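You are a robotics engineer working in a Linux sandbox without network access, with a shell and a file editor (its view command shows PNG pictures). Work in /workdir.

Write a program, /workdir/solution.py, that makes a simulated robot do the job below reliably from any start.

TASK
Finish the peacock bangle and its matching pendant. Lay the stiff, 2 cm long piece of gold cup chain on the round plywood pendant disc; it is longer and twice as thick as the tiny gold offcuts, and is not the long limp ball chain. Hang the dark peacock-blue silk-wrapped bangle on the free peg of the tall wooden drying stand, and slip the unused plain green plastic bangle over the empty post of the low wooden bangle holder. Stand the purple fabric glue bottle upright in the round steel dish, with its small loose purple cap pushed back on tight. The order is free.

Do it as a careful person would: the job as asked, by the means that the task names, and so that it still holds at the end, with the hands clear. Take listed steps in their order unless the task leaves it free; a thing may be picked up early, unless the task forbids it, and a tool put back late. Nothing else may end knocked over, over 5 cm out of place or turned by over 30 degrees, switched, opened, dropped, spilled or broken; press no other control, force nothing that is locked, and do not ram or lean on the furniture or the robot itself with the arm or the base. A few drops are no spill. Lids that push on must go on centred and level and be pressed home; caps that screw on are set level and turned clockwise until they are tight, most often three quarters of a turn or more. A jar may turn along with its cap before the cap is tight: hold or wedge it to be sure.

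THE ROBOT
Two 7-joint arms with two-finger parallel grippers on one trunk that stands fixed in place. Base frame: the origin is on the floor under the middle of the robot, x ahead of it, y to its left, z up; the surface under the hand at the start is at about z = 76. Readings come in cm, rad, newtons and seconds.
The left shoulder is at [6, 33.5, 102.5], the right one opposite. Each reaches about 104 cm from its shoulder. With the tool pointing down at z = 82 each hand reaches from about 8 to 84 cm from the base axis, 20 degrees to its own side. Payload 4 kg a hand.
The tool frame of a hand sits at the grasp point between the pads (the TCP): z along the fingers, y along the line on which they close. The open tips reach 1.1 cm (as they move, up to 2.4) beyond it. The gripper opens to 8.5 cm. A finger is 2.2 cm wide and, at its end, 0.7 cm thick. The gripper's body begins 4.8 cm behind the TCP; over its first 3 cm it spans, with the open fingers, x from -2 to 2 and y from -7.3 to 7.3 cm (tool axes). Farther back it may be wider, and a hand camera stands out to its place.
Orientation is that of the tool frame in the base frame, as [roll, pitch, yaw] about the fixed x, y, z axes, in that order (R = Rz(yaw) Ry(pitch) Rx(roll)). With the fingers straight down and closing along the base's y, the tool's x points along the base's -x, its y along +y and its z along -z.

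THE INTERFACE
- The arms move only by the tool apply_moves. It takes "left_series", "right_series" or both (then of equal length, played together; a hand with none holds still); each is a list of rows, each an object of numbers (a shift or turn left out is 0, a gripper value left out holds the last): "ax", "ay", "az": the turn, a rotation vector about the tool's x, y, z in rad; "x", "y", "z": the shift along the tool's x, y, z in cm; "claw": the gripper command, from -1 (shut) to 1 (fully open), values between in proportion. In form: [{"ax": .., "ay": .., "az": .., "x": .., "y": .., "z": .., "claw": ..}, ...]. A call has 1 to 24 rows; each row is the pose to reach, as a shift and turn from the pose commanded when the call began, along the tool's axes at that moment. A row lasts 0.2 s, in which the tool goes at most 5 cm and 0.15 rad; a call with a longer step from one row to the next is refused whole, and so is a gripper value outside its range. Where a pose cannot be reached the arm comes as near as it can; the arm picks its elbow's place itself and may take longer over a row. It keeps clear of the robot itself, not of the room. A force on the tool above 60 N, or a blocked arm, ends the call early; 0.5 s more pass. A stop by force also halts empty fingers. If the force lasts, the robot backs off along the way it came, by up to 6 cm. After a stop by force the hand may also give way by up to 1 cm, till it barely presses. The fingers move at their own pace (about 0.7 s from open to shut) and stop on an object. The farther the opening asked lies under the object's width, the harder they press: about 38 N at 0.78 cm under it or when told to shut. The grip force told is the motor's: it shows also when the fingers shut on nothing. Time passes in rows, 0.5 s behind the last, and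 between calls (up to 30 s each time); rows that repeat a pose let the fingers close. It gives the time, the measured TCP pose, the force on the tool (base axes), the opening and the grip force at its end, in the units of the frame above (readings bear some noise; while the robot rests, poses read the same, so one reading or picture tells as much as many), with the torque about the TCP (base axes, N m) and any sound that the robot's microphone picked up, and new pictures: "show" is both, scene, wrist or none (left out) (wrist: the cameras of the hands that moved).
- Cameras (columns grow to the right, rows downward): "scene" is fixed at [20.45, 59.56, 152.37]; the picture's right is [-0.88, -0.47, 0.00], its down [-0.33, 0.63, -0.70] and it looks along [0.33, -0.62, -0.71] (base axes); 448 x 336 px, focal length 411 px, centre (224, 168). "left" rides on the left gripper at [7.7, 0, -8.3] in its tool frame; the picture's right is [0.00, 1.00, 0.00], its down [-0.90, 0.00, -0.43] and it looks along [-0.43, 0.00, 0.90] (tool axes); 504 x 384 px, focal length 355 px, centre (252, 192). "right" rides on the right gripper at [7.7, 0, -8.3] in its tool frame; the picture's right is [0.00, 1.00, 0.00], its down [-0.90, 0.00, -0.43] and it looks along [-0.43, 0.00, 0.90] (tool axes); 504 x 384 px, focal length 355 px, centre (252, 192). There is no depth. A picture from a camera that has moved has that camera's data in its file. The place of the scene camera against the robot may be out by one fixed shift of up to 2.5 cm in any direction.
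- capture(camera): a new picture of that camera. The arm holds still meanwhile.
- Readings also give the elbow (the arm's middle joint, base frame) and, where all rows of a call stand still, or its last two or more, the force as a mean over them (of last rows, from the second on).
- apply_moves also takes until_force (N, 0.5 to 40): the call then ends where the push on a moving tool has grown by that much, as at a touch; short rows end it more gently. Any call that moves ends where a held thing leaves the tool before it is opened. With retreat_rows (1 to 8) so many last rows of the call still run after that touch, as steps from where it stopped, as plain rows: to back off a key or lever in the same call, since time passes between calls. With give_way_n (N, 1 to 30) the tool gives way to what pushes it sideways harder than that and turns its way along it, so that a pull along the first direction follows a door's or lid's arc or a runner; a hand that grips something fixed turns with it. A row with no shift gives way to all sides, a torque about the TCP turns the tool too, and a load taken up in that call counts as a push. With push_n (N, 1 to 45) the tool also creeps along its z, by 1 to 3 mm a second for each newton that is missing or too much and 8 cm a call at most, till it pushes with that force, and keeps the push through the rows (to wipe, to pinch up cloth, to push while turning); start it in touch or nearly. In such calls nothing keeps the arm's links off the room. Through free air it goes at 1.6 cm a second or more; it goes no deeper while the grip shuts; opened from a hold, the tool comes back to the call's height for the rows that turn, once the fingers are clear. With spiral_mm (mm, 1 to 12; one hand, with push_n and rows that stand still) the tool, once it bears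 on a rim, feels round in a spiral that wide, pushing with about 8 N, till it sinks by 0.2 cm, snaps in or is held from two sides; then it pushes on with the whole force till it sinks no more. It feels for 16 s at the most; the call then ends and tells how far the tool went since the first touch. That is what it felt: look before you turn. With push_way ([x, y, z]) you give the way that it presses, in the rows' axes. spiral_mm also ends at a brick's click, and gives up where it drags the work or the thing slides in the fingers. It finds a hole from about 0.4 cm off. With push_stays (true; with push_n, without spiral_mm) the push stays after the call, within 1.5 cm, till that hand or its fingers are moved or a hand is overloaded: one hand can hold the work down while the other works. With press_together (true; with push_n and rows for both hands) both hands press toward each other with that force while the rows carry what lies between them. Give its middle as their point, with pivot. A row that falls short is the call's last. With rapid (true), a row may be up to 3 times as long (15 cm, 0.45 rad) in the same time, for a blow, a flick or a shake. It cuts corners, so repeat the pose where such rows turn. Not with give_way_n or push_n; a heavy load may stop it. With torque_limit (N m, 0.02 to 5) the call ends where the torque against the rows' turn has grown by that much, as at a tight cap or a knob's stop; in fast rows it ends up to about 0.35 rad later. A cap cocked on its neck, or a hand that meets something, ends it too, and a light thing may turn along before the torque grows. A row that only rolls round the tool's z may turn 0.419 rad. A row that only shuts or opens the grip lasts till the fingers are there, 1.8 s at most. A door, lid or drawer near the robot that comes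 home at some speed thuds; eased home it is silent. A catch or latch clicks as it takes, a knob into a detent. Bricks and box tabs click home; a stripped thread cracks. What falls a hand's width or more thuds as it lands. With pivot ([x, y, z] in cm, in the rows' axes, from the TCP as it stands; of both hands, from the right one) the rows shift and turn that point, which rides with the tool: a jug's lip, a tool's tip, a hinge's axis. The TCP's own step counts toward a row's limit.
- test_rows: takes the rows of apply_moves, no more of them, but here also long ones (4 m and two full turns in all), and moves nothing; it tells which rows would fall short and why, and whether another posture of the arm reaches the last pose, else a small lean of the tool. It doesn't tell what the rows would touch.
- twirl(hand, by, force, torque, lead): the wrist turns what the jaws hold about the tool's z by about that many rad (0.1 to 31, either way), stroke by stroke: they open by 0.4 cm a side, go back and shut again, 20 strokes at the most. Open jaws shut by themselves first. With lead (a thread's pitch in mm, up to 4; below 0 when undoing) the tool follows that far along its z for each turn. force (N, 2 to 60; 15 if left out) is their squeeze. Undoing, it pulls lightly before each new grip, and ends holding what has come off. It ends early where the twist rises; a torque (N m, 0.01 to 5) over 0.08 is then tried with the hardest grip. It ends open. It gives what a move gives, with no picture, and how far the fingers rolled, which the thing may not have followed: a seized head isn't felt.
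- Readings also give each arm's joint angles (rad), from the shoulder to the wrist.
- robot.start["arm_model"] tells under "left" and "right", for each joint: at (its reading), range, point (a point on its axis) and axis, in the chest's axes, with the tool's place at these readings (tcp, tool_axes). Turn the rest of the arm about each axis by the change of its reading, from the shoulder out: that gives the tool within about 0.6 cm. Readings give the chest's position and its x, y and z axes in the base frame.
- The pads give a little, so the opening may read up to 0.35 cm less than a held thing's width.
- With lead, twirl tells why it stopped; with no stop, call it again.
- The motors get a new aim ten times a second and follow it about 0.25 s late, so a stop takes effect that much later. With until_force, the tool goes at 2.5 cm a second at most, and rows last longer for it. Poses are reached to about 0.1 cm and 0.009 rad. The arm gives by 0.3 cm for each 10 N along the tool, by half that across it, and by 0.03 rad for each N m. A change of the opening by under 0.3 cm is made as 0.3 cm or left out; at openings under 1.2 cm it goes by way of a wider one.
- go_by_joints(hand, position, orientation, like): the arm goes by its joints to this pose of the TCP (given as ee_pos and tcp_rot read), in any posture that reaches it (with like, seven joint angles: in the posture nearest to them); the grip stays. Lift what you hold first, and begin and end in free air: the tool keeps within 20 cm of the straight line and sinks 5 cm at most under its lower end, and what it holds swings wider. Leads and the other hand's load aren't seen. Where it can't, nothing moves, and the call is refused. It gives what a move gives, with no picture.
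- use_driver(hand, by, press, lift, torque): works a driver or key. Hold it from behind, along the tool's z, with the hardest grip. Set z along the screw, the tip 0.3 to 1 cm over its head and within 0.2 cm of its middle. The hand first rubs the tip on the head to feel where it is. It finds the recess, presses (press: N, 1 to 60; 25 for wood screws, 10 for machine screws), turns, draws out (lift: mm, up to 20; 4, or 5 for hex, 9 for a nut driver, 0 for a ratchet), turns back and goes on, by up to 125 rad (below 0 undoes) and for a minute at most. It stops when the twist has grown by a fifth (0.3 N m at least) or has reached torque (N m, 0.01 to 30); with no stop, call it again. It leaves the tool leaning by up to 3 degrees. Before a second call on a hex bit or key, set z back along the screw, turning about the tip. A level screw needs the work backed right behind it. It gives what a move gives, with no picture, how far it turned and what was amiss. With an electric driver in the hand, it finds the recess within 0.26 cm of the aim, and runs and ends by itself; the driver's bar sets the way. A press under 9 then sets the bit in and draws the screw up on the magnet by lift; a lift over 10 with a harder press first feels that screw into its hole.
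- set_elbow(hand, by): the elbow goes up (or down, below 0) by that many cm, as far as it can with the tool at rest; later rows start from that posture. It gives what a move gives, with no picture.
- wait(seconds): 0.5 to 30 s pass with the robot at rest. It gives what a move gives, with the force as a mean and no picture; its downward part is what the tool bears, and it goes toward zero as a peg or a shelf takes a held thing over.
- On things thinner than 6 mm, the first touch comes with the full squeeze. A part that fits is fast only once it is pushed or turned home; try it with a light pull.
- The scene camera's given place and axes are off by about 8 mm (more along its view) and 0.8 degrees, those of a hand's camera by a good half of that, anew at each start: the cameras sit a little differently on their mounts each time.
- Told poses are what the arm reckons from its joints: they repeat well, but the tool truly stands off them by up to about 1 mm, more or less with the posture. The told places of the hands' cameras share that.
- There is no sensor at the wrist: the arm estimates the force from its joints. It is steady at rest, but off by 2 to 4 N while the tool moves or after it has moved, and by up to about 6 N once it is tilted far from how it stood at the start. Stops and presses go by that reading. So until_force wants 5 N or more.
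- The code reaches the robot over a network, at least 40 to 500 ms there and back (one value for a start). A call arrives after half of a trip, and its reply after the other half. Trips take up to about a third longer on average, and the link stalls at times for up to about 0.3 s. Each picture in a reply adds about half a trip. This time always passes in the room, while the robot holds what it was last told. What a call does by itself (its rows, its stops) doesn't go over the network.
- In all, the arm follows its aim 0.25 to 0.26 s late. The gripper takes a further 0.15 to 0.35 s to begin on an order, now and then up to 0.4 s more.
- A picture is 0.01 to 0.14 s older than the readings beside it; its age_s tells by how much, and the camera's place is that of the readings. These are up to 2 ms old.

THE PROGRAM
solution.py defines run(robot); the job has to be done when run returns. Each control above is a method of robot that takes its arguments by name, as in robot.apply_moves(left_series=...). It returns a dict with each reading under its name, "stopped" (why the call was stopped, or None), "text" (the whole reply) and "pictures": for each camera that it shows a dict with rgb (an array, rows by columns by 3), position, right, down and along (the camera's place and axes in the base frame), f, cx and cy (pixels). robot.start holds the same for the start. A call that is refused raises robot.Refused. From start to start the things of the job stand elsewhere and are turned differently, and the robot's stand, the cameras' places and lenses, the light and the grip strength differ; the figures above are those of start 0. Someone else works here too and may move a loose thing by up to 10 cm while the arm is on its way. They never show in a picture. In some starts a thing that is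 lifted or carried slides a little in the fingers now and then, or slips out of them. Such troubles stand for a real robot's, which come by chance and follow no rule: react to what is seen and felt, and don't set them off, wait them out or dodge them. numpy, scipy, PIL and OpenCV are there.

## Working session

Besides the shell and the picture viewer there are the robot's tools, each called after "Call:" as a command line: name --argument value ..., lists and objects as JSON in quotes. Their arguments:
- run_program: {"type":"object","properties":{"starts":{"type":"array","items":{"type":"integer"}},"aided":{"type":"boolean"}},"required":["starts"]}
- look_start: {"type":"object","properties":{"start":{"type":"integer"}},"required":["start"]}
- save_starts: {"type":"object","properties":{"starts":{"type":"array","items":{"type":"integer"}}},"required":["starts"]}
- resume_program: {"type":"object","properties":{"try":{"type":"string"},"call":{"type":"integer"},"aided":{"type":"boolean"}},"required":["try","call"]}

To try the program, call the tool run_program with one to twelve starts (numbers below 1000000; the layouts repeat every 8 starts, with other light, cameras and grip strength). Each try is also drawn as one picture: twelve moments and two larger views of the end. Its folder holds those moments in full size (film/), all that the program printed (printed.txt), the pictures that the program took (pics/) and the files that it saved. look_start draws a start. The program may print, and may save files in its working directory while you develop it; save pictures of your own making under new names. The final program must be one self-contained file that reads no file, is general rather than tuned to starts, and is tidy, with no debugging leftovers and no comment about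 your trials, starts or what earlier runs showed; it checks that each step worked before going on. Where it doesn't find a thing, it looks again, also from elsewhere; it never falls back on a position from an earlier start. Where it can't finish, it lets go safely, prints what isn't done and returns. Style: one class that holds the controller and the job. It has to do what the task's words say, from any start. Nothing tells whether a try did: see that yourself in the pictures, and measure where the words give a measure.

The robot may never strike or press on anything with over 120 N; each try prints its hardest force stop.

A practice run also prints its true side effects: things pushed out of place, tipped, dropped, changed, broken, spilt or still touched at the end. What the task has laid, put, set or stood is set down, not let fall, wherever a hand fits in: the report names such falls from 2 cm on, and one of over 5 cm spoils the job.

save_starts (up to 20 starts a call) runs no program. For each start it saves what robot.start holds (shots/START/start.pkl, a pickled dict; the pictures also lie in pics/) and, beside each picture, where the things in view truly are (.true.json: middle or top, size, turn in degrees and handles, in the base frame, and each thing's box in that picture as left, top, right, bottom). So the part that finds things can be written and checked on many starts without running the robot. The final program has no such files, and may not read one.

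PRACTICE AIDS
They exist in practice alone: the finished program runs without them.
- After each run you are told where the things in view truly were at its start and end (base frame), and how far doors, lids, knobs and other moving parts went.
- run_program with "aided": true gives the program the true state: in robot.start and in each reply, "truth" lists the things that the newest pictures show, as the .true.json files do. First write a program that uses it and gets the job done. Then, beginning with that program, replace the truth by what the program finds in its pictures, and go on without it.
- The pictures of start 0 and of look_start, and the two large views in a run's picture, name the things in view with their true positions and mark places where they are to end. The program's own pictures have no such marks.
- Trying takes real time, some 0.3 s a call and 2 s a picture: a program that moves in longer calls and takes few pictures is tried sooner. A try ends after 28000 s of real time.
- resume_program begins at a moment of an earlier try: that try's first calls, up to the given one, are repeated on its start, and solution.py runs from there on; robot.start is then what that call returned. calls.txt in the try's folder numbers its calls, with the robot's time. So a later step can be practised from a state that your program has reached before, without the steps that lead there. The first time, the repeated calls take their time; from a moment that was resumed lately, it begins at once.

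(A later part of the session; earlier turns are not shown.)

View /workdir/view/sheet0.png

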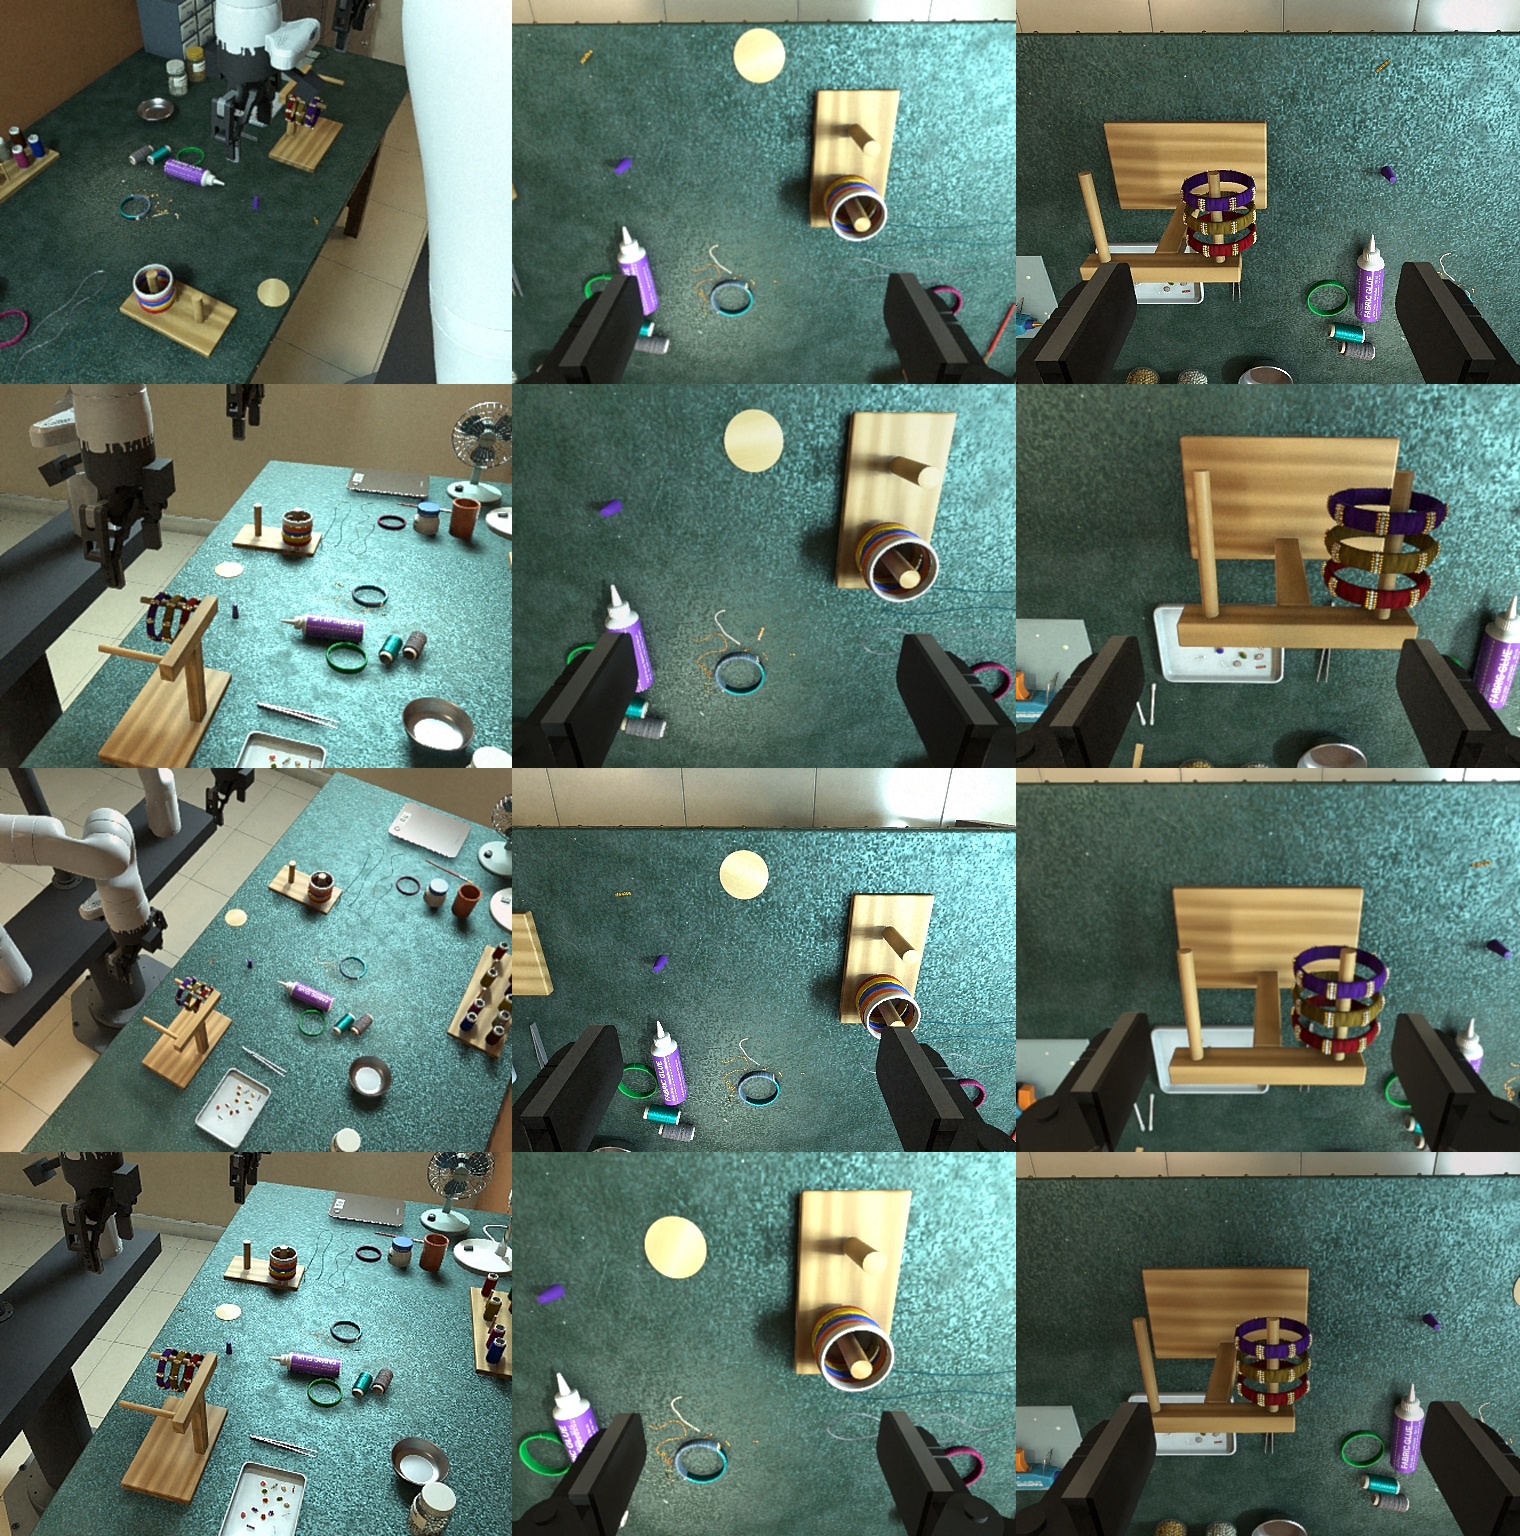

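View /workdir/view/sheet4.png

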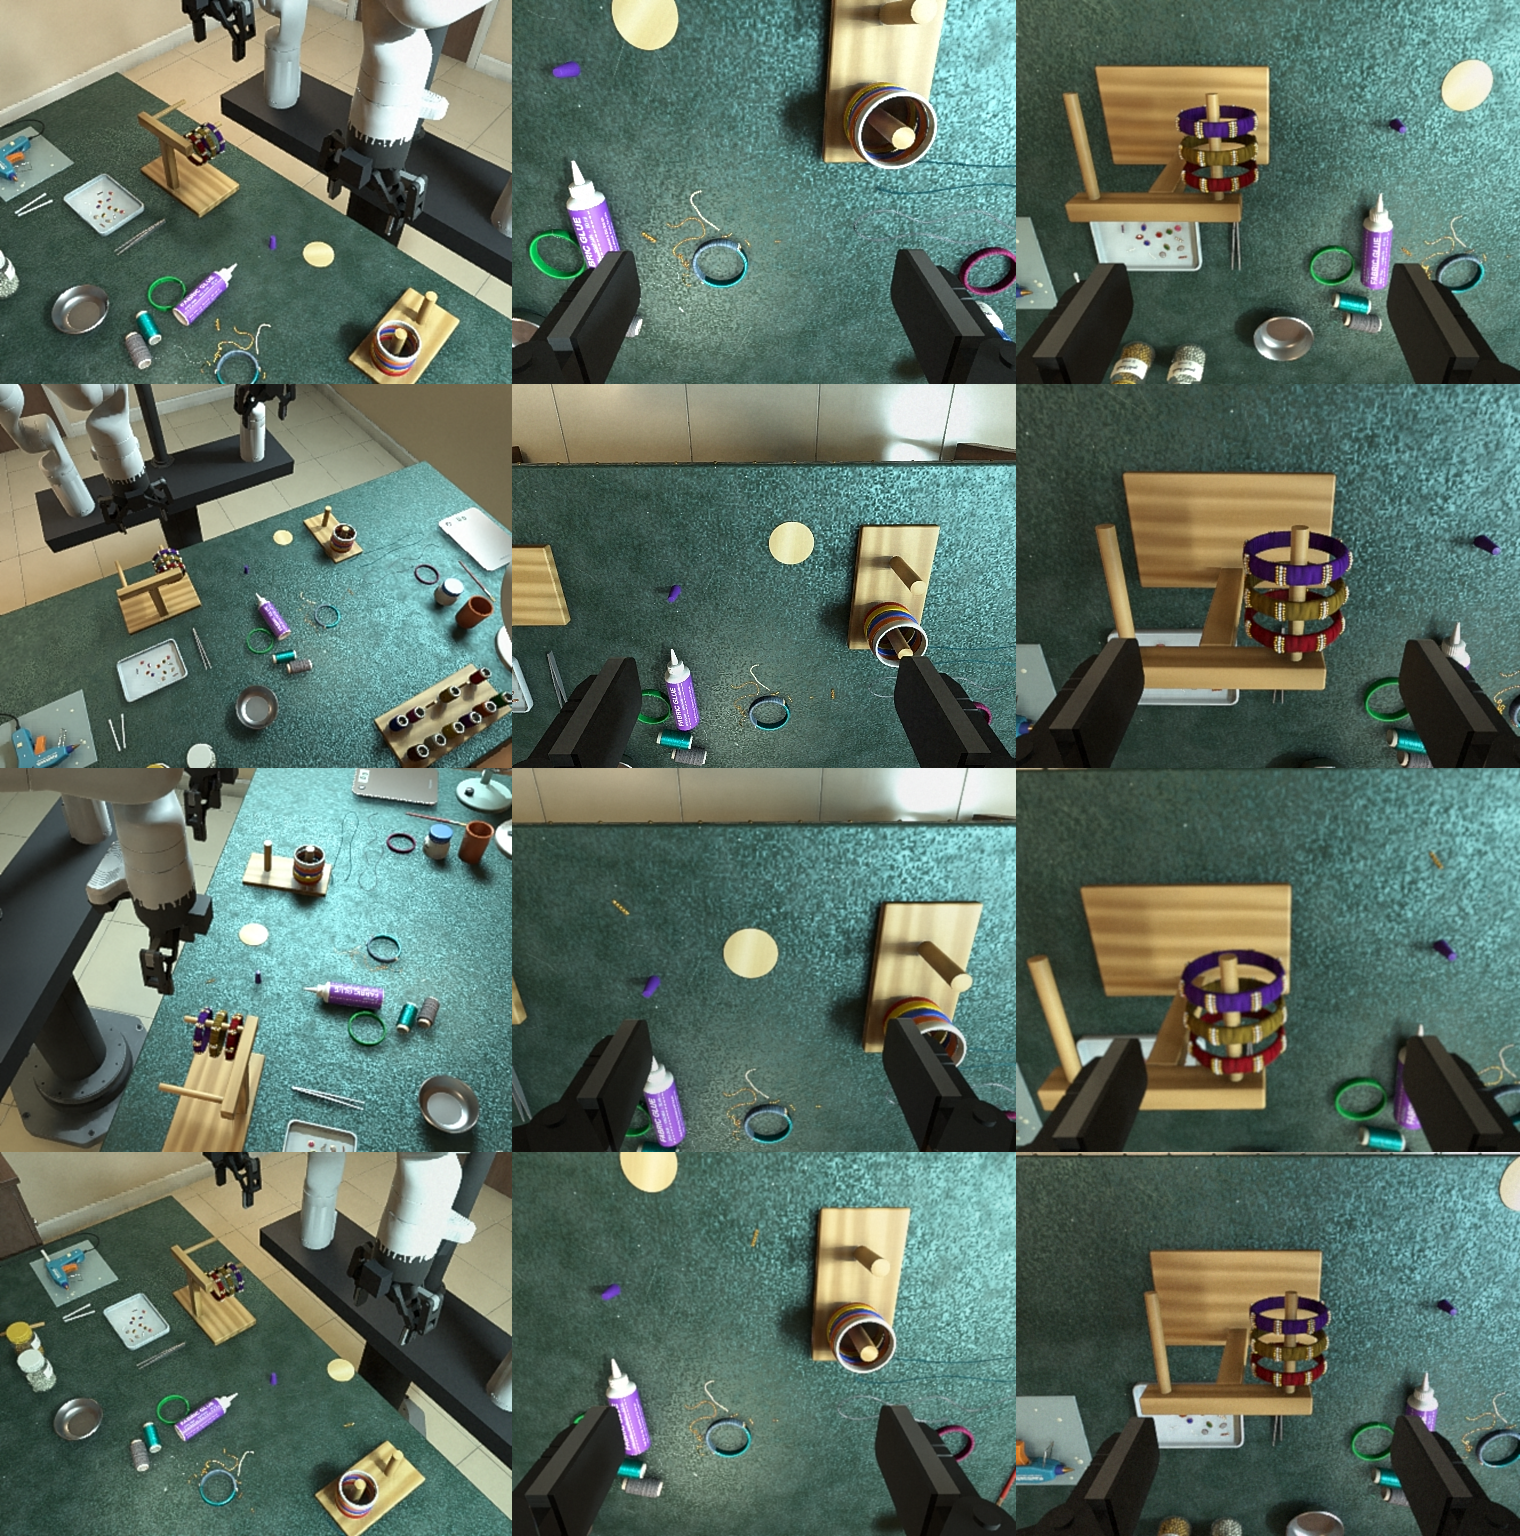

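```bash
cd /workdir; python3 - <<'E'
import cv2, numpy as np, json
a=cv2.imread('shots/4/pics/000_left.png'); b=cv2.imread('shots/1/pics/000_left.png')
cv2.imwrite('view/a.png',np.hstack([cv2.resize(a[20:330,0:300],None,fx=3,fy=3,interpolation=cv2.INTER_CUBIC),cv2.resize(b[70:380,40:300],None,fx=3,fy=3,interpolation=cv2.INTER_CUBIC)]))
names={}
for s in range(20):
    for c in ['scene','left','right']:
        for t in json.load(open(f'shots/{s}/pics/000_{c}.true.json'))['things']:
            names.setdefault(t['name'],(s,t))
for n,t in names.items(): print(t)
for s in range(20):
    print(s,{t['name']:t['centre'] for c in ['scene','left','right'] for t in json.load(open(f'shots/{s}/pics/000_{c}.true.json'))['things'] if t['name'] in ('gold cup chain','glue cap')})
E
```

```text
(0, {'name': 'gold cup chain', 'centre': [38.6, -6.3, 76.2], 'size': [2.0, 0.4, 0.4], 'yaw': -48.0, 'tilt': 0, 'foot_top_z': [76.0, 76.3]})
(0, {'name': 'plywood pendant disc', 'centre': [38.7, 14.1, 76.1], 'size': [6.0, 6.0, 0.3], 'yaw': 116.0, 'tilt': 0, 'foot_top_z': [76.0, 76.3], 'box': [225, 244, 253, 269]})
(0, {'name': 'peacock silk bangle', 'centre': [75.1, 9.2, 76.6], 'size': [7.0, 7.0, 1.3], 'yaw': -90.0, 'tilt': 0, 'foot_top_z': [76.0, 77.3], 'box': [104, 170, 133, 193]})
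(0, {'name': 'drying peg', 'top': [50.0, -35.5, 92.7], 'size': [1.0, 8.4], 'yaw': -90.0})
(0, {'name': 'plastic bangle', 'centre': [73.5, -10.4, 76.6], 'size': [6.8, 6.8, 1.2], 'yaw': -90.0, 'tilt': 0, 'foot_top_z': [76.0, 77.2], 'box': [154, 129, 179, 146]})
(0, {'name': 'front bangle post', 'top': [47.4, 26.0, 77.4], 'size': [9.0, 9.0], 'yaw': -90.0})
(0, {'name': 'fabric glue bottle', 'centre': [68.2, -4.7, 77.9], 'size': [3.8, 3.8, 14.6], 'yaw': 94.0, 'tilt': 90, 'foot_top_z': [75.6, 80.3], 'box': [144, 139, 196, 163]})
(0, {'name': 'steel dish', 'centre': [91.0, -20.3, 77.6], 'size': [9.6, 9.4, 3.1], 'yaw': 58.0, 'tilt': 0, 'foot_top_z': [76.0, 79.1], 'box': [120, 86, 152, 109]})
(0, {'name': 'beaded silk bangle', 'centre': [48.2, -24.5, 89.7], 'size': [7.3, 7.3, 1.3], 'yaw': -90.0, 'tilt': 90, 'foot_top_z': [85.1, 94.3], 'box': [267, 85, 282, 113]})
(0, {'name': 'drying stand', 'centre': [51.0, -30.0, 84.7], 'size': [20.0, 12.0, 17.5], 'yaw': -90.0, 'tilt': 0, 'foot_top_z': [76.0, 93.5], 'box': [235, 56, 301, 151]})
(2, {'name': 'tweezer leg', 'centre': [72.3, -20.0, 76.4], 'moves': 'turns', 'axis': [0.0, 0.0, 1.0], 'pivot': [67.5, -19.5, 76.0], 'now': -0.0, 'shut_open': [0.0, 5.0], 'box': [212, 244, 249, 270]})
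(2, {'name': 'tweezers', 'centre': [73.5, -19.4, 76.4], 'size': [12.0, 0.7, 0.9], 'yaw': -2.0, 'tilt': 0, 'foot_top_z': [76.0, 76.9], 'box': [213, 244, 250, 266]})
(2, {'name': 'glue cap', 'centre': [57.0, 1.0, 77.5], 'size': [1.4, 1.4, 3.0], 'yaw': -90.0, 'tilt': 0, 'foot_top_z': [76.0, 79.0], 'box': [216, 167, 221, 176]})
(3, {'name': 'bangle holder', 'centre': [52.0, 31.0, 80.6], 'size': [10.0, 19.0, 9.0], 'yaw': -90.0, 'tilt': 1, 'foot_top_z': [76.0, 85.2], 'box': [195, 77, 267, 122]})
(5, {'name': 'stone tray', 'centre': [73.5, -27.5, 76.7], 'size': [15.0, 11.0, 1.4], 'yaw': -90.0, 'tilt': 0, 'foot_top_z': [76.0, 77.4], 'box': [102, 223, 164, 279]})
(13, {'name': 'oval stone', 'centre': [70.5, -29.3, 76.5], 'size': [1.3, 0.8, 0.3], 'yaw': -83.0, 'tilt': 0, 'foot_top_z': [76.4, 76.7]})
0 {'gold cup chain': [38.6, -6.3, 76.2]}
1 {'gold cup chain': [68.7, 22.1, 76.2]}
2 {'gold cup chain': [47.8, -2.8, 76.2], 'glue cap': [57.0, 1.0, 77.5]}
3 {}
4 {'gold cup chain': [66.4, 5.7, 76.2]}
5 {'glue cap': [57.0, 6.0, 77.5]}
6 {'gold cup chain': [48.1, -6.2, 76.2], 'glue cap': [57.0, -4.0, 77.5]}
7 {'gold cup chain': [40.8, 18.7, 76.2]}
8 {'gold cup chain': [38.6, -6.3, 76.2], 'glue cap': [52.0, -4.0, 77.5]}
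9 {'gold cup chain': [68.7, 22.1, 76.2], 'glue cap': [52.0, 6.0, 77.5]}
10 {'gold cup chain': [47.8, -2.8, 76.2], 'glue cap': [57.0, 1.0, 77.5]}
11 {'gold cup chain': [36.8, 11.5, 76.2], 'glue cap': [52.0, 1.0, 77.5]}
12 {'gold cup chain': [66.4, 5.7, 76.2], 'glue cap': [47.0, 1.0, 77.5]}
13 {'glue cap': [57.0, 6.0, 77.5]}
14 {'gold cup chain': [48.1, -6.2, 76.2], 'glue cap': [57.0, -4.0, 77.5]}
15 {'gold cup chain': [40.8, 18.7, 76.2], 'glue cap': [47.0, 1.0, 77.5]}
16 {'gold cup chain': [38.6, -6.3, 76.2], 'glue cap': [52.0, -4.0, 77.5]}
17 {'gold cup chain': [68.7, 22.1, 76.2]}
18 {'gold cup chain': [47.8, -2.8, 76.2], 'glue cap': [57.0, 1.0, 77.5]}
19 {'gold cup chain': [36.8, 11.5, 76.2]}
```

View /workdir/view/a.png

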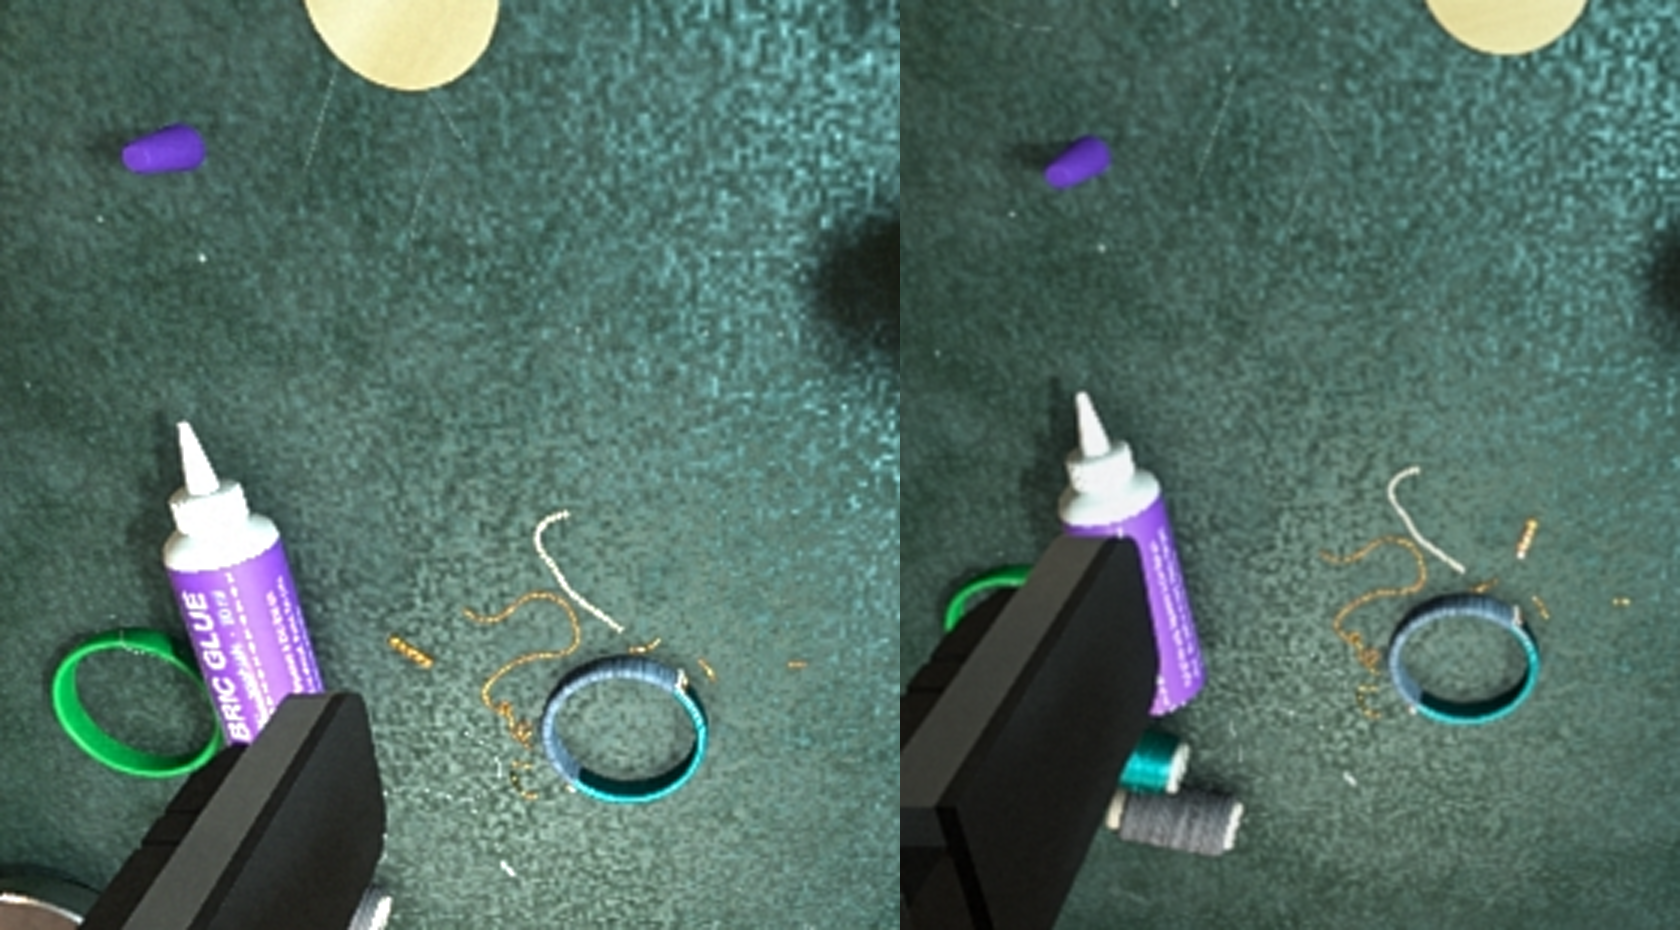

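Call:
look_start --start 5

```text
time_s: 0.0
left_ee_pos: [41.98, 18.81, 112.74]
left_tcp_rot: [3.141, 0.0, -3.142]
left_ft_force: [0.0, 0.0, 0.0]
left_wrist_torque: [0.0, 0.0, 0.0]
left_opening: 8.51
left_grasp_force: 0.2
left_joint angles: [-0.129, 0.227, -0.653, 1.389, 0.136, 1.571, 2.628]
left_elbow: [14.89, 34.78, 143.6]
right_ee_pos: [51.92, -16.23, 103.22]
right_tcp_rot: [3.141, 0.0, 3.14]
right_ft_force: [0.0, 0.0, 0.0]
right_wrist_torque: [0.0, 0.0, 0.0]
right_opening: 8.51
right_grasp_force: 0.1
right_joint angles: [-0.063, 0.539, -0.714, 1.309, 0.347, 1.417, 2.51]
right_elbow: [27.2, -34.99, 138.81]
chest position: [0.01, -0.01, 102.48]
chest axes: [[1.0, -0.0002, 0.0], [0.0002, 1.0, 0.0], [0.0, 0.0, 1.0]]
pictures: runs/002_start5/pics/000_scene.png, runs/002_start5/pics/000_right.png, runs/002_start5/pics/000_left.png
```

```bash
cd /workdir; mkdir -p exp; cat > exp/base.py <<'E'
import time, pickle, os
import numpy as np, cv2
from scipy.spatial.transform import Rotation as Rot

def unit(v):
    v=np.asarray(v,float); return v/np.linalg.norm(v)

def tool_frame(heading, tilt, flip=False):
    """fingers lean by tilt towards heading; camera on the upper side (flip: lower side)"""
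    h=np.array([np.cos(heading),np.sin(heading),0]); up=np.array([0,0,1.])
    z=np.sin(tilt)*h-np.cos(tilt)*up; x=np.cos(tilt)*h+np.sin(tilt)*up
    if flip: x=-x
    return np.column_stack([x,np.cross(z,x),z])

class B:
    def __init__(s,robot):
        s.r=robot; s.st=dict(robot.start); s.log=[]
    def up(s,rep):
        s.st.update({k:v for k,v in rep.items()}); return rep
    def pose(s,h):
        return np.array(s.st[h+'_ee_pos'],float), Rot.from_euler('xyz',s.st[h+'_tcp_rot']).as_matrix()
    def move(s,h,p=None,R=None,claw=None,step=4.0,turn=0.13,hold=0,**kw):
        p0,R0=s.pose(h)
        p=p0 if p is None else np.array(p,float); R=R0 if R is None else R
        rv=Rot.from_matrix(R0.T@R).as_rotvec()
        n=max(1,int(np.ceil(max(np.linalg.norm(p-p0)/step,np.linalg.norm(rv)/turn))))
        m=min(n,24-hold)
        rows=[]
        for i in list(range(1,m+1))+[m]*hold:
            d=R0.T@(p-p0)*i/n; a=rv*i/n
            row=dict(x=d[0],y=d[1],z=d[2],ax=a[0],ay=a[1],az=a[2])
            if claw is not None: row['claw']=claw
            rows.append({k:float(v) for k,v in row.items()})
        rep=s.up(s.r.apply_moves(**{h+'_series':rows},**kw))
        if m<n and not rep['stopped']: return s.move(h,p,R,claw,step,turn,hold,**kw)
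        p1,R1=s.pose(h)
        print(h,'move',np.round(p,2),'err',np.round(p1-p,2),round(Rot.from_matrix(R1.T@R).magnitude(),4),'stop',rep['stopped'],'F',s.st[h+'_ft_force'],'open',s.st[h+'_opening'],s.st[h+'_grasp_force'],'q',s.st[h+'_joint angles'],'t',s.st['time_s'])
        return rep
    def joints(s,h,p,R,like=None):
        kw={} if like is None else dict(like=[float(a) for a in like])
        rep=s.up(s.r.go_by_joints(hand=h,position=[float(a) for a in p],orientation=[float(a) for a in Rot.from_matrix(R).as_euler('xyz')],**kw))
        p1,R1=s.pose(h)
        print(h,'joints',np.round(p,2),'err',np.round(p1-p,2),'stop',rep['stopped'],'q',s.st[h+'_joint angles'],'t',s.st['time_s'])
        return rep
    def shot(s,cam,tag=''):
        rep=s.up(s.r.capture(camera=cam))
        d={k:v for k,v in s.st.items() if k not in('pictures','arm_model','text')}
        d['pic']=rep['pictures'][cam]; d['cam']=cam; d['tag']=tag
        s.log.append(d); return d
    def save(s):
        pickle.dump(dict(log=s.log,start={k:v for k,v in s.r.start.items()}),open('log.pkl','wb'))
E
cat exp/base.py > solution.py; cat >> solution.py <<'E'

def run(robot):
    b=B(robot); D=np.radians
    print(os.getcwd(), os.listdir('.'))
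    try:
        rep=b.move('left',[55,12,108],tool_frame(D(0),D(0),True)); print(rep['text']); print(rep.keys())
        b.shot('left'); print(b.st['text'])
        b.joints('left',[55,12,108],tool_frame(D(-10),D(25)),like=[0,0.4,0,1.3,0,1.2,0]); print(b.st['text'])
        b.shot('left')
        b.move('left',[62,12,100],tool_frame(D(-10),D(25))); b.shot('left')
        b.move('left',[75,9,88],tool_frame(D(-10),D(25))); b.shot('left')
        for c in (0.5,0,-0.5,-0.8,-1):
            b.move('left',claw=c); b.shot('left')
        b.shot('scene'); b.shot('right')
        b.move('left',[60,10,105],claw=1)
        b.move('left',[55,30,110])
        b.joints('right',[60,-10,108],tool_frame(D(20),D(25)),like=[0,0.4,0,1.3,0,1.2,0]); b.shot('right')
        b.move('right',[68,-6,90],tool_frame(D(20),D(25))); b.shot('right')
        b.move('right',[53,-4,86],tool_frame(D(30),D(45))); b.shot('right')
        b.move('right',[65,-10,105],tool_frame(D(20),D(25)))
        b.move('right',[90,-20,95],tool_frame(D(10),D(45))); b.shot('right');b.shot('scene')
        b.move('right',[52,-32,105],tool_frame(D(0),D(25))); b.shot('right')
        b.move('right',[52,-32,105],tool_frame(D(90),D(25))); b.shot('right');b.shot('scene')
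    finally:
        b.save()
E
```

```text
(no output)
```

Call:
run_program --starts '[8]' --aided true

```text
start 8: the program ran to its end; ended at 56 s after 37 calls; force stops 0; side effects: none; picture: runs/003_start8/film.png
truly, at the start (base frame, cm): gold cup chain middle [38.6, -6.3, 76.2], turned -48.0 degrees; plywood pendant disc middle [38.7, 14.1, 76.1], turned 116.0 degrees; peacock silk bangle middle [75.1, 9.2, 76.6], turned -90.0 degrees; drying peg top [50.0, -35.5, 92.7], turned -90.0 degrees; plastic bangle middle [73.6, -10.4, 76.6], turned -90.0 degrees; front bangle post top [47.4, 26.0, 77.4], turned -90.0 degrees; fabric glue bottle middle [68.2, -4.7, 77.9], turned 94.0 degrees; steel dish middle [91.0, -20.3, 77.6], turned 58.0 degrees; beaded silk bangle middle [48.2, -24.5, 89.7], turned -90.0 degrees; beaded silk bangle middle [50.6, -24.5, 89.7], turned -90.0 degrees; beaded silk bangle middle [53.0, -24.5, 89.7], turned -90.0 degrees; plastic bangle middle [56.5, 26.1, 82.9], turned -18.0 degrees; glue cap middle [52.0, -4.0, 77.5], turned -90.0 degrees; plastic bangle middle [56.7, 25.9, 81.7], turned -36.0 degrees; plastic bangle middle [56.6, 26.1, 80.5], turned -54.0 degrees; plastic bangle middle [56.4, 25.8, 79.3], turned -72.0 degrees
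truly, at the end (base frame, cm): plywood pendant disc middle [38.7, 14.1, 76.1], turned 116.0 degrees; peacock silk bangle middle [75.1, 9.2, 76.6], turned -90.0 degrees; drying peg top [50.0, -35.5, 92.7], turned -90.0 degrees; plastic bangle middle [73.6, -10.4, 76.6], turned -90.0 degrees; front bangle post top [47.4, 26.0, 77.4], turned -90.0 degrees; fabric glue bottle middle [68.2, -4.7, 77.9], turned 94.0 degrees; steel dish middle [91.0, -20.3, 77.6], turned 58.0 degrees; beaded silk bangle middle [53.0, -24.5, 89.7], turned -90.0 degrees; beaded silk bangle middle [50.6, -24.5, 89.7], turned -90.0 degrees; beaded silk bangle middle [48.2, -24.5, 89.7], turned -90.0 degrees; drying stand middle [51.0, -30.0, 84.7], turned -90.0 degrees; plastic bangle middle [56.5, 26.1, 82.9], turned -18.0 degrees; plastic bangle middle [56.7, 25.9, 81.7], turned -36.0 degrees; plastic bangle middle [56.6, 26.1, 80.5], turned -54.0 degrees; plastic bangle middle [56.4, 25.8, 79.3], turned -72.0 degrees; plastic bangle middle [56.6, 26.0, 78.1], turned -90.0 degrees
truly, parts that move: tweezer leg turns from 0 (shut) to 5 (open) degrees: -0 at the start, -0 to -0 on the way, -0 at the end
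00.] err [ 0.1  -0.03  0.02] 0.0019 stop None F [-0.4, 0.5, 1.5] open 8.53 0.1 q [0.351, 0.452, -0.084, 1.524, 0.202, 0.752, -0.361] t 12.5
left move [75.  9. 88.] err [ 0.01  0.03 -0.02] 0.0027 stop None F [1.4, 0.9, 0.8] open 8.53 0.0 q [0.335, 0.866, -0.065, 1.161, 0.204, 0.698, -0.319] t 14.4
left move [75.01  9.03 87.98] err [-0.07 -0.01 -0.04] 0.0032 stop None F [2.7, 2.4, 0.3] open 6.43 0.0 q [0.337, 0.864, -0.063, 1.168, 0.204, 0.691, -0.321] t 16.1
left move [74.94  9.02 87.94] err [ 0.   -0.01  0.  ] 0.0 stop None F [2.6, 2.3, 0.4] open 4.25 0.1 q [0.337, 0.864, -0.063, 1.168, 0.204, 0.691, -0.321] t 17.7
left move [74.94  9.01 87.94] err [0.   0.01 0.  ] 0.0 stop None F [2.5, 2.3, 0.4] open 2.11 0.1 q [0.337, 0.864, -0.063, 1.168, 0.204, 0.691, -0.321] t 19.2
left move [74.94  9.02 87.94] err [ 0.   -0.01  0.  ] 0.0 stop None F [2.6, 2.2, 0.4] open 0.88 0.1 q [0.337, 0.864, -0.063, 1.168, 0.204, 0.691, -0.321] t 20.8
left move [74.94  9.01 87.94] err [0.   0.01 0.01] 0.0 stop None F [2.5, 2.4, 0.3] open 0.0 31.4 q [0.337, 0.864, -0.063, 1.168, 0.204, 0.691, -0.321] t 22.2
left move [ 60.  10. 105.] err [0.04 0.02 0.04] 0.0097 stop None F [0.4, 1.2, -0.1] open 8.47 0.1 q [0.415, 0.389, -0.07, 1.45, 0.194, 0.895, -0.398] t 25.6
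left move [ 55.  30. 110.] err [ 0.05 -0.12 -0.02] 0.0062 stop None F [0.2, -0.3, 1.0] open 8.47 0.0 q [-0.014, 0.129, -0.038, 1.641, -0.072, 0.941, 0.176] t 28.2
right joints [ 60 -10 108] err [0.   0.02 0.02] stop None q [0.265, 0.374, -0.223, 1.389, 0.157, 0.96, -0.169] t 37.1
right move [68. -6. 90.] err [0.06 0.1  0.1 ] 0.0038 stop None F [-0.2, -0.5, 1.1] open 8.53 0.0 q [0.339, 0.726, -0.15, 1.386, 0.23, 0.609, -0.241] t 39.3
right move [53. -4. 86.] err [-0.03 -0.02 -0.08] 0.0074 stop None F [1.5, 2.0, 2.4] open 8.53 0.1 q [0.73, 0.588, 0.211, 2.239, 0.129, -0.471, -0.22] t 41.3
right move [ 65. -10. 105.] err [ 0.04 -0.05  0.02] 0.0079 stop None F [0.3, 1.0, 1.0] open 8.53 0.1 q [0.264, 0.497, -0.183, 1.29, 0.133, 0.934, -0.106] t 43.9
right move [ 90. -20.  95.] err [-0.07  0.03  0.  ] 0.0051 stop None F [0.9, 0.5, 2.3] open 8.53 0.1 q [0.103, 0.929, -0.105, 1.002, 0.138, 0.429, -0.061] t 47.0
right move [ 52. -32. 105.] err [ 0.1  -0.04 -0.03] 0.0036 stop None F [-0.3, -0.2, 1.3] open 8.53 0.0 q [-0.051, 0.093, -0.082, 1.848, 0.024, 0.766, -0.045] t 51.2
right move [ 52. -32. 105.] err [-0.05 -0.02  0.03] 0.0054 stop None F [1.8, 0.2, -0.3] open 8.53 0.2 q [-0.562, 0.459, -0.478, 1.4, -0.229, 1.382, 1.74] t 55.5
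```

```bash
cd /workdir; ls -R runs/003_start8 | head -80; head -c 3500 runs/003_start8/printed.txt; cat runs/003_start8/calls.txt | cut -c1-150 | head; cat > tools/sheet.py <<'E'
import sys, cv2, numpy as np
def sheet(ims,out,cols=3,size=(504,384),labels=None):
    ims=[cv2.resize(i,size,interpolation=cv2.INTER_AREA if i.shape[1]>size[0] else cv2.INTER_CUBIC) for i in ims]
    if labels:
        for i,l in zip(ims,labels): cv2.putText(i,str(l),(4,14),0,0.5,(0,255,255),1,cv2.LINE_AA)
    while len(ims)%cols: ims.append(np.zeros_like(ims[0]))
    cv2.imwrite(out,np.vstack([np.hstack(ims[k:k+cols]) for k in range(0,len(ims),cols)]))
if __name__=='__main__':
    fs=sys.argv[3:]
    sheet([cv2.imread(f) for f in fs],sys.argv[1],int(sys.argv[2]),labels=[f.split('/')[-1] for f in fs])
E
python3 tools/sheet.py view/a.png 4 $(ls runs/003_start8/pics/*.png | grep -v 000_)
```

```text
runs/003_start8:
calls.txt
film
film.png
log.pkl
pics
printed.txt
solution.py

runs/003_start8/film:
00_0s.png
01_11s.png
02_16s.png
03_22s.png
04_23s.png
05_28s.png
06_37s.png
07_44s.png
08_48s.png
09_56s.png
10_56s.png
11_56s.png

runs/003_start8/pics:
000_left.json
000_left.png
000_right.json
000_right.png
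000_scene.json
000_scene.png
002_left.json
002_left.png
005_left.json
005_left.png
007_left.json
007_left.png
009_left.json
009_left.png
012_left.json
012_left.png
014_left.json
014_left.png
016_left.json
016_left.png
018_left.json
018_left.png
021_left.json
021_left.png
022_scene.json
022_scene.png
023_right.json
023_right.png
029_right.json
029_right.png
031_right.json
031_right.png
033_right.json
033_right.png
037_right.json
037_right.png
038_scene.json
038_scene.png
040_right.json
040_right.png
043_right.json
043_right.png
044_scene.json
044_scene.png
/workdir/runs/003_start8 ['.link', 'solution.py', 'printed.txt', 'pics']
left move [ 55.  12. 108.] err [0.03 0.03 0.03] 0.0017 stop None F [1.7, -1.1, 1.2] open 8.53 0.1 q [0.19, 0.586, -0.442, 0.993, 0.239, 1.607, 2.581] t 1.2
time_s: 1.2
left_ee_pos: [55.03, 12.03, 108.03]
left_tcp_rot: [3.141, 0.0, -3.14]
left_ft_force: [1.7, -1.1, 1.2]
left_wrist_torque: [0.04, 0.27, 0.03]
left_opening: 8.53
left_grasp_force: 0.1
left_joint angles: [0.19, 0.586, -0.442, 0.993, 0.239, 1.607, 2.581]
left_elbow: [28.71, 29.2, 137.69]
right_ee_pos: [42.07, -18.43, 111.76]
right_tcp_rot: [-3.141, 0.0, -3.142]
right_ft_force: [-0.3, -0.2, 0.1]
right_wrist_torque: [-0.02, -0.03, -0.01]
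right_opening: 8.53
right_grasp_force: 0.2
right_joint angles: [-0.098, 0.229, -0.623, 1.414, 0.133, 1.541, 2.625]
right_elbow: [15.11, -34.6, 143.49]
left joints allow a turn about the tool's z of: [0.524, -6.109]
chest position: [-0.01, -0.0, 102.49]
chest axes: [[1.0, 0.0, 0.0], [0.0, 1.0, 0.0], [0.0, 0.0, 1.0]]
dict_keys(['stopped', 'text', 'time_s', 'left_ee_pos', 'left_tcp_rot', 'left_ft_force', 'left_wrist_torque', 'left_opening', 'left_grasp_force', 'left_joint angles', 'left_elbow', 'right_ee_pos', 'right_tcp_rot', 'right_ft_force', 'right_wrist_torque', 'right_opening', 'right_grasp_force', 'right_joint angles', 'right_elbow', "left joints allow a turn about the tool's z of", 'chest position', 'chest axes', 'truth', 'pictures'])
taken
left joints [ 55  12 108] err [-0.01  0.01  0.03] stop None q [0.433, 0.244, -0.056, 1.557, 0.178, 0.932, -0.384] t 10.9
time_s: 10.9
left_ee_pos: [54.99, 12.01, 108.03]
left_tcp_rot: [-3.14, -0.435, -0.176]
left_ft_force: [0.9, 2.7, 1.9]
left_wrist_torque: [-0.37, 0.25, -0.12]
left_opening: 8.53
left_grasp_force: 0.1
left_joint angles: [0.433, 0.244, -0.056, 1.557, 0.178, 0.932, -0.384]
left_elbow: [15.49, 29.19, 143.3]
right_ee_pos: [42.09, -18.43, 111.76]
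right_tcp_rot: [-3.141, 0.0, -3.142]
right_ft_force: [0.4, -1.2, 0.0]
right_wrist_torque: [0.18, 0.13, 0.03]
right_opening: 8.53
right_grasp_force: 0.0
right_joint angles: [-0.099, 0.229, -0.623, 1.414, 0.133, 1.541, 2.625]
right_elbow: [15.11, -34.6, 143.49]
chest position: [0.0, -0.0, 102.49]
chest axes: [[1.0, 0.0, 0.0], [0.0, 1.0, 0.0], [0.0, 0.0, 1.0]]
left move [ 62.  12. 100.] err [ 0.1  -0.03  0.02] 0.0019 stop None F [-0.4, 0.5, 1.5] open 8.53 0.1 q [0.351, 0.452, -0.084, 1.524, 0.202, 0.752, -0.361] t 12.5
left move [75.  9. 88.] err [ 0.01  0.03 -0.02] 0.0027 stop None F [1.4, 0.9, 0.8] open 8.53 0.0 q [0.335, 0.866, -0.065, 1.161, 0.204, 0.698, -0.319] t 14.4
left move [75.01  9.03 87.98] err [-0.07 -0.01 -0.04] 0.0032 stop None F [2.7, 2.4, 0.3] open 6.43 0.0 q [0.337, 0.864, -0.063, 1.168, 0.204, 0.691, -0.321] t 16.1
left move [74.94  9.02 87.94] err [ 0.   -0.01  0.  ] 0.0 stop None F [2.6, 2.3, 0.4] open 4.25 0.1 q [0.337, 0.864, -0.063, 1.168, 0.204, 0.691, -0.321] t 17.7
left move [74.94  9.01 87.94] err [0.   0.01 0.  ] 0.0 stop None F [2.5, 2.3, 0.4] open 2.11 0.1 q [0.337, 0.864, -0.063, 1.168, 0.204, 0.691, -0.321] t 19.2
left move [74.94  9.02 87.94] err [ 0.   -0.01  0.  ] 0.0 stop None F [2.6, 2.2, 0.4] open 0.88 0.1 q [0.337, 0.864, -0.063, 1.168, 0.204, 0.691, -0.321] t 20.8
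left move [74.94  9.01 87.94] err [0.   0.01 0.01] 0.0 stop None F [2.5, 2.4, 0.3] open 0.0 31.4 q [0.337, 0.864, -0.063, 1.168, 0.204, 0.691, -0.321] t 22.2
left move [ 60.  10. 105.] err [0.04 0.02 0.04] 0.0097 stop None F [0.4, 1.2, -0.1] open 8.47 0.1 q [0.415, 0.389, -0.07, 1.1 1.2 s apply_moves
2 1.4 s capture
3 10.9 s go_by_joints
4 11.1 s capture
5 12.5 s apply_moves
6 12.7 s capture
7 14.4 s apply_moves
8 14.6 s capture
9 16.1 s apply_moves
10 16.3 s capture
```

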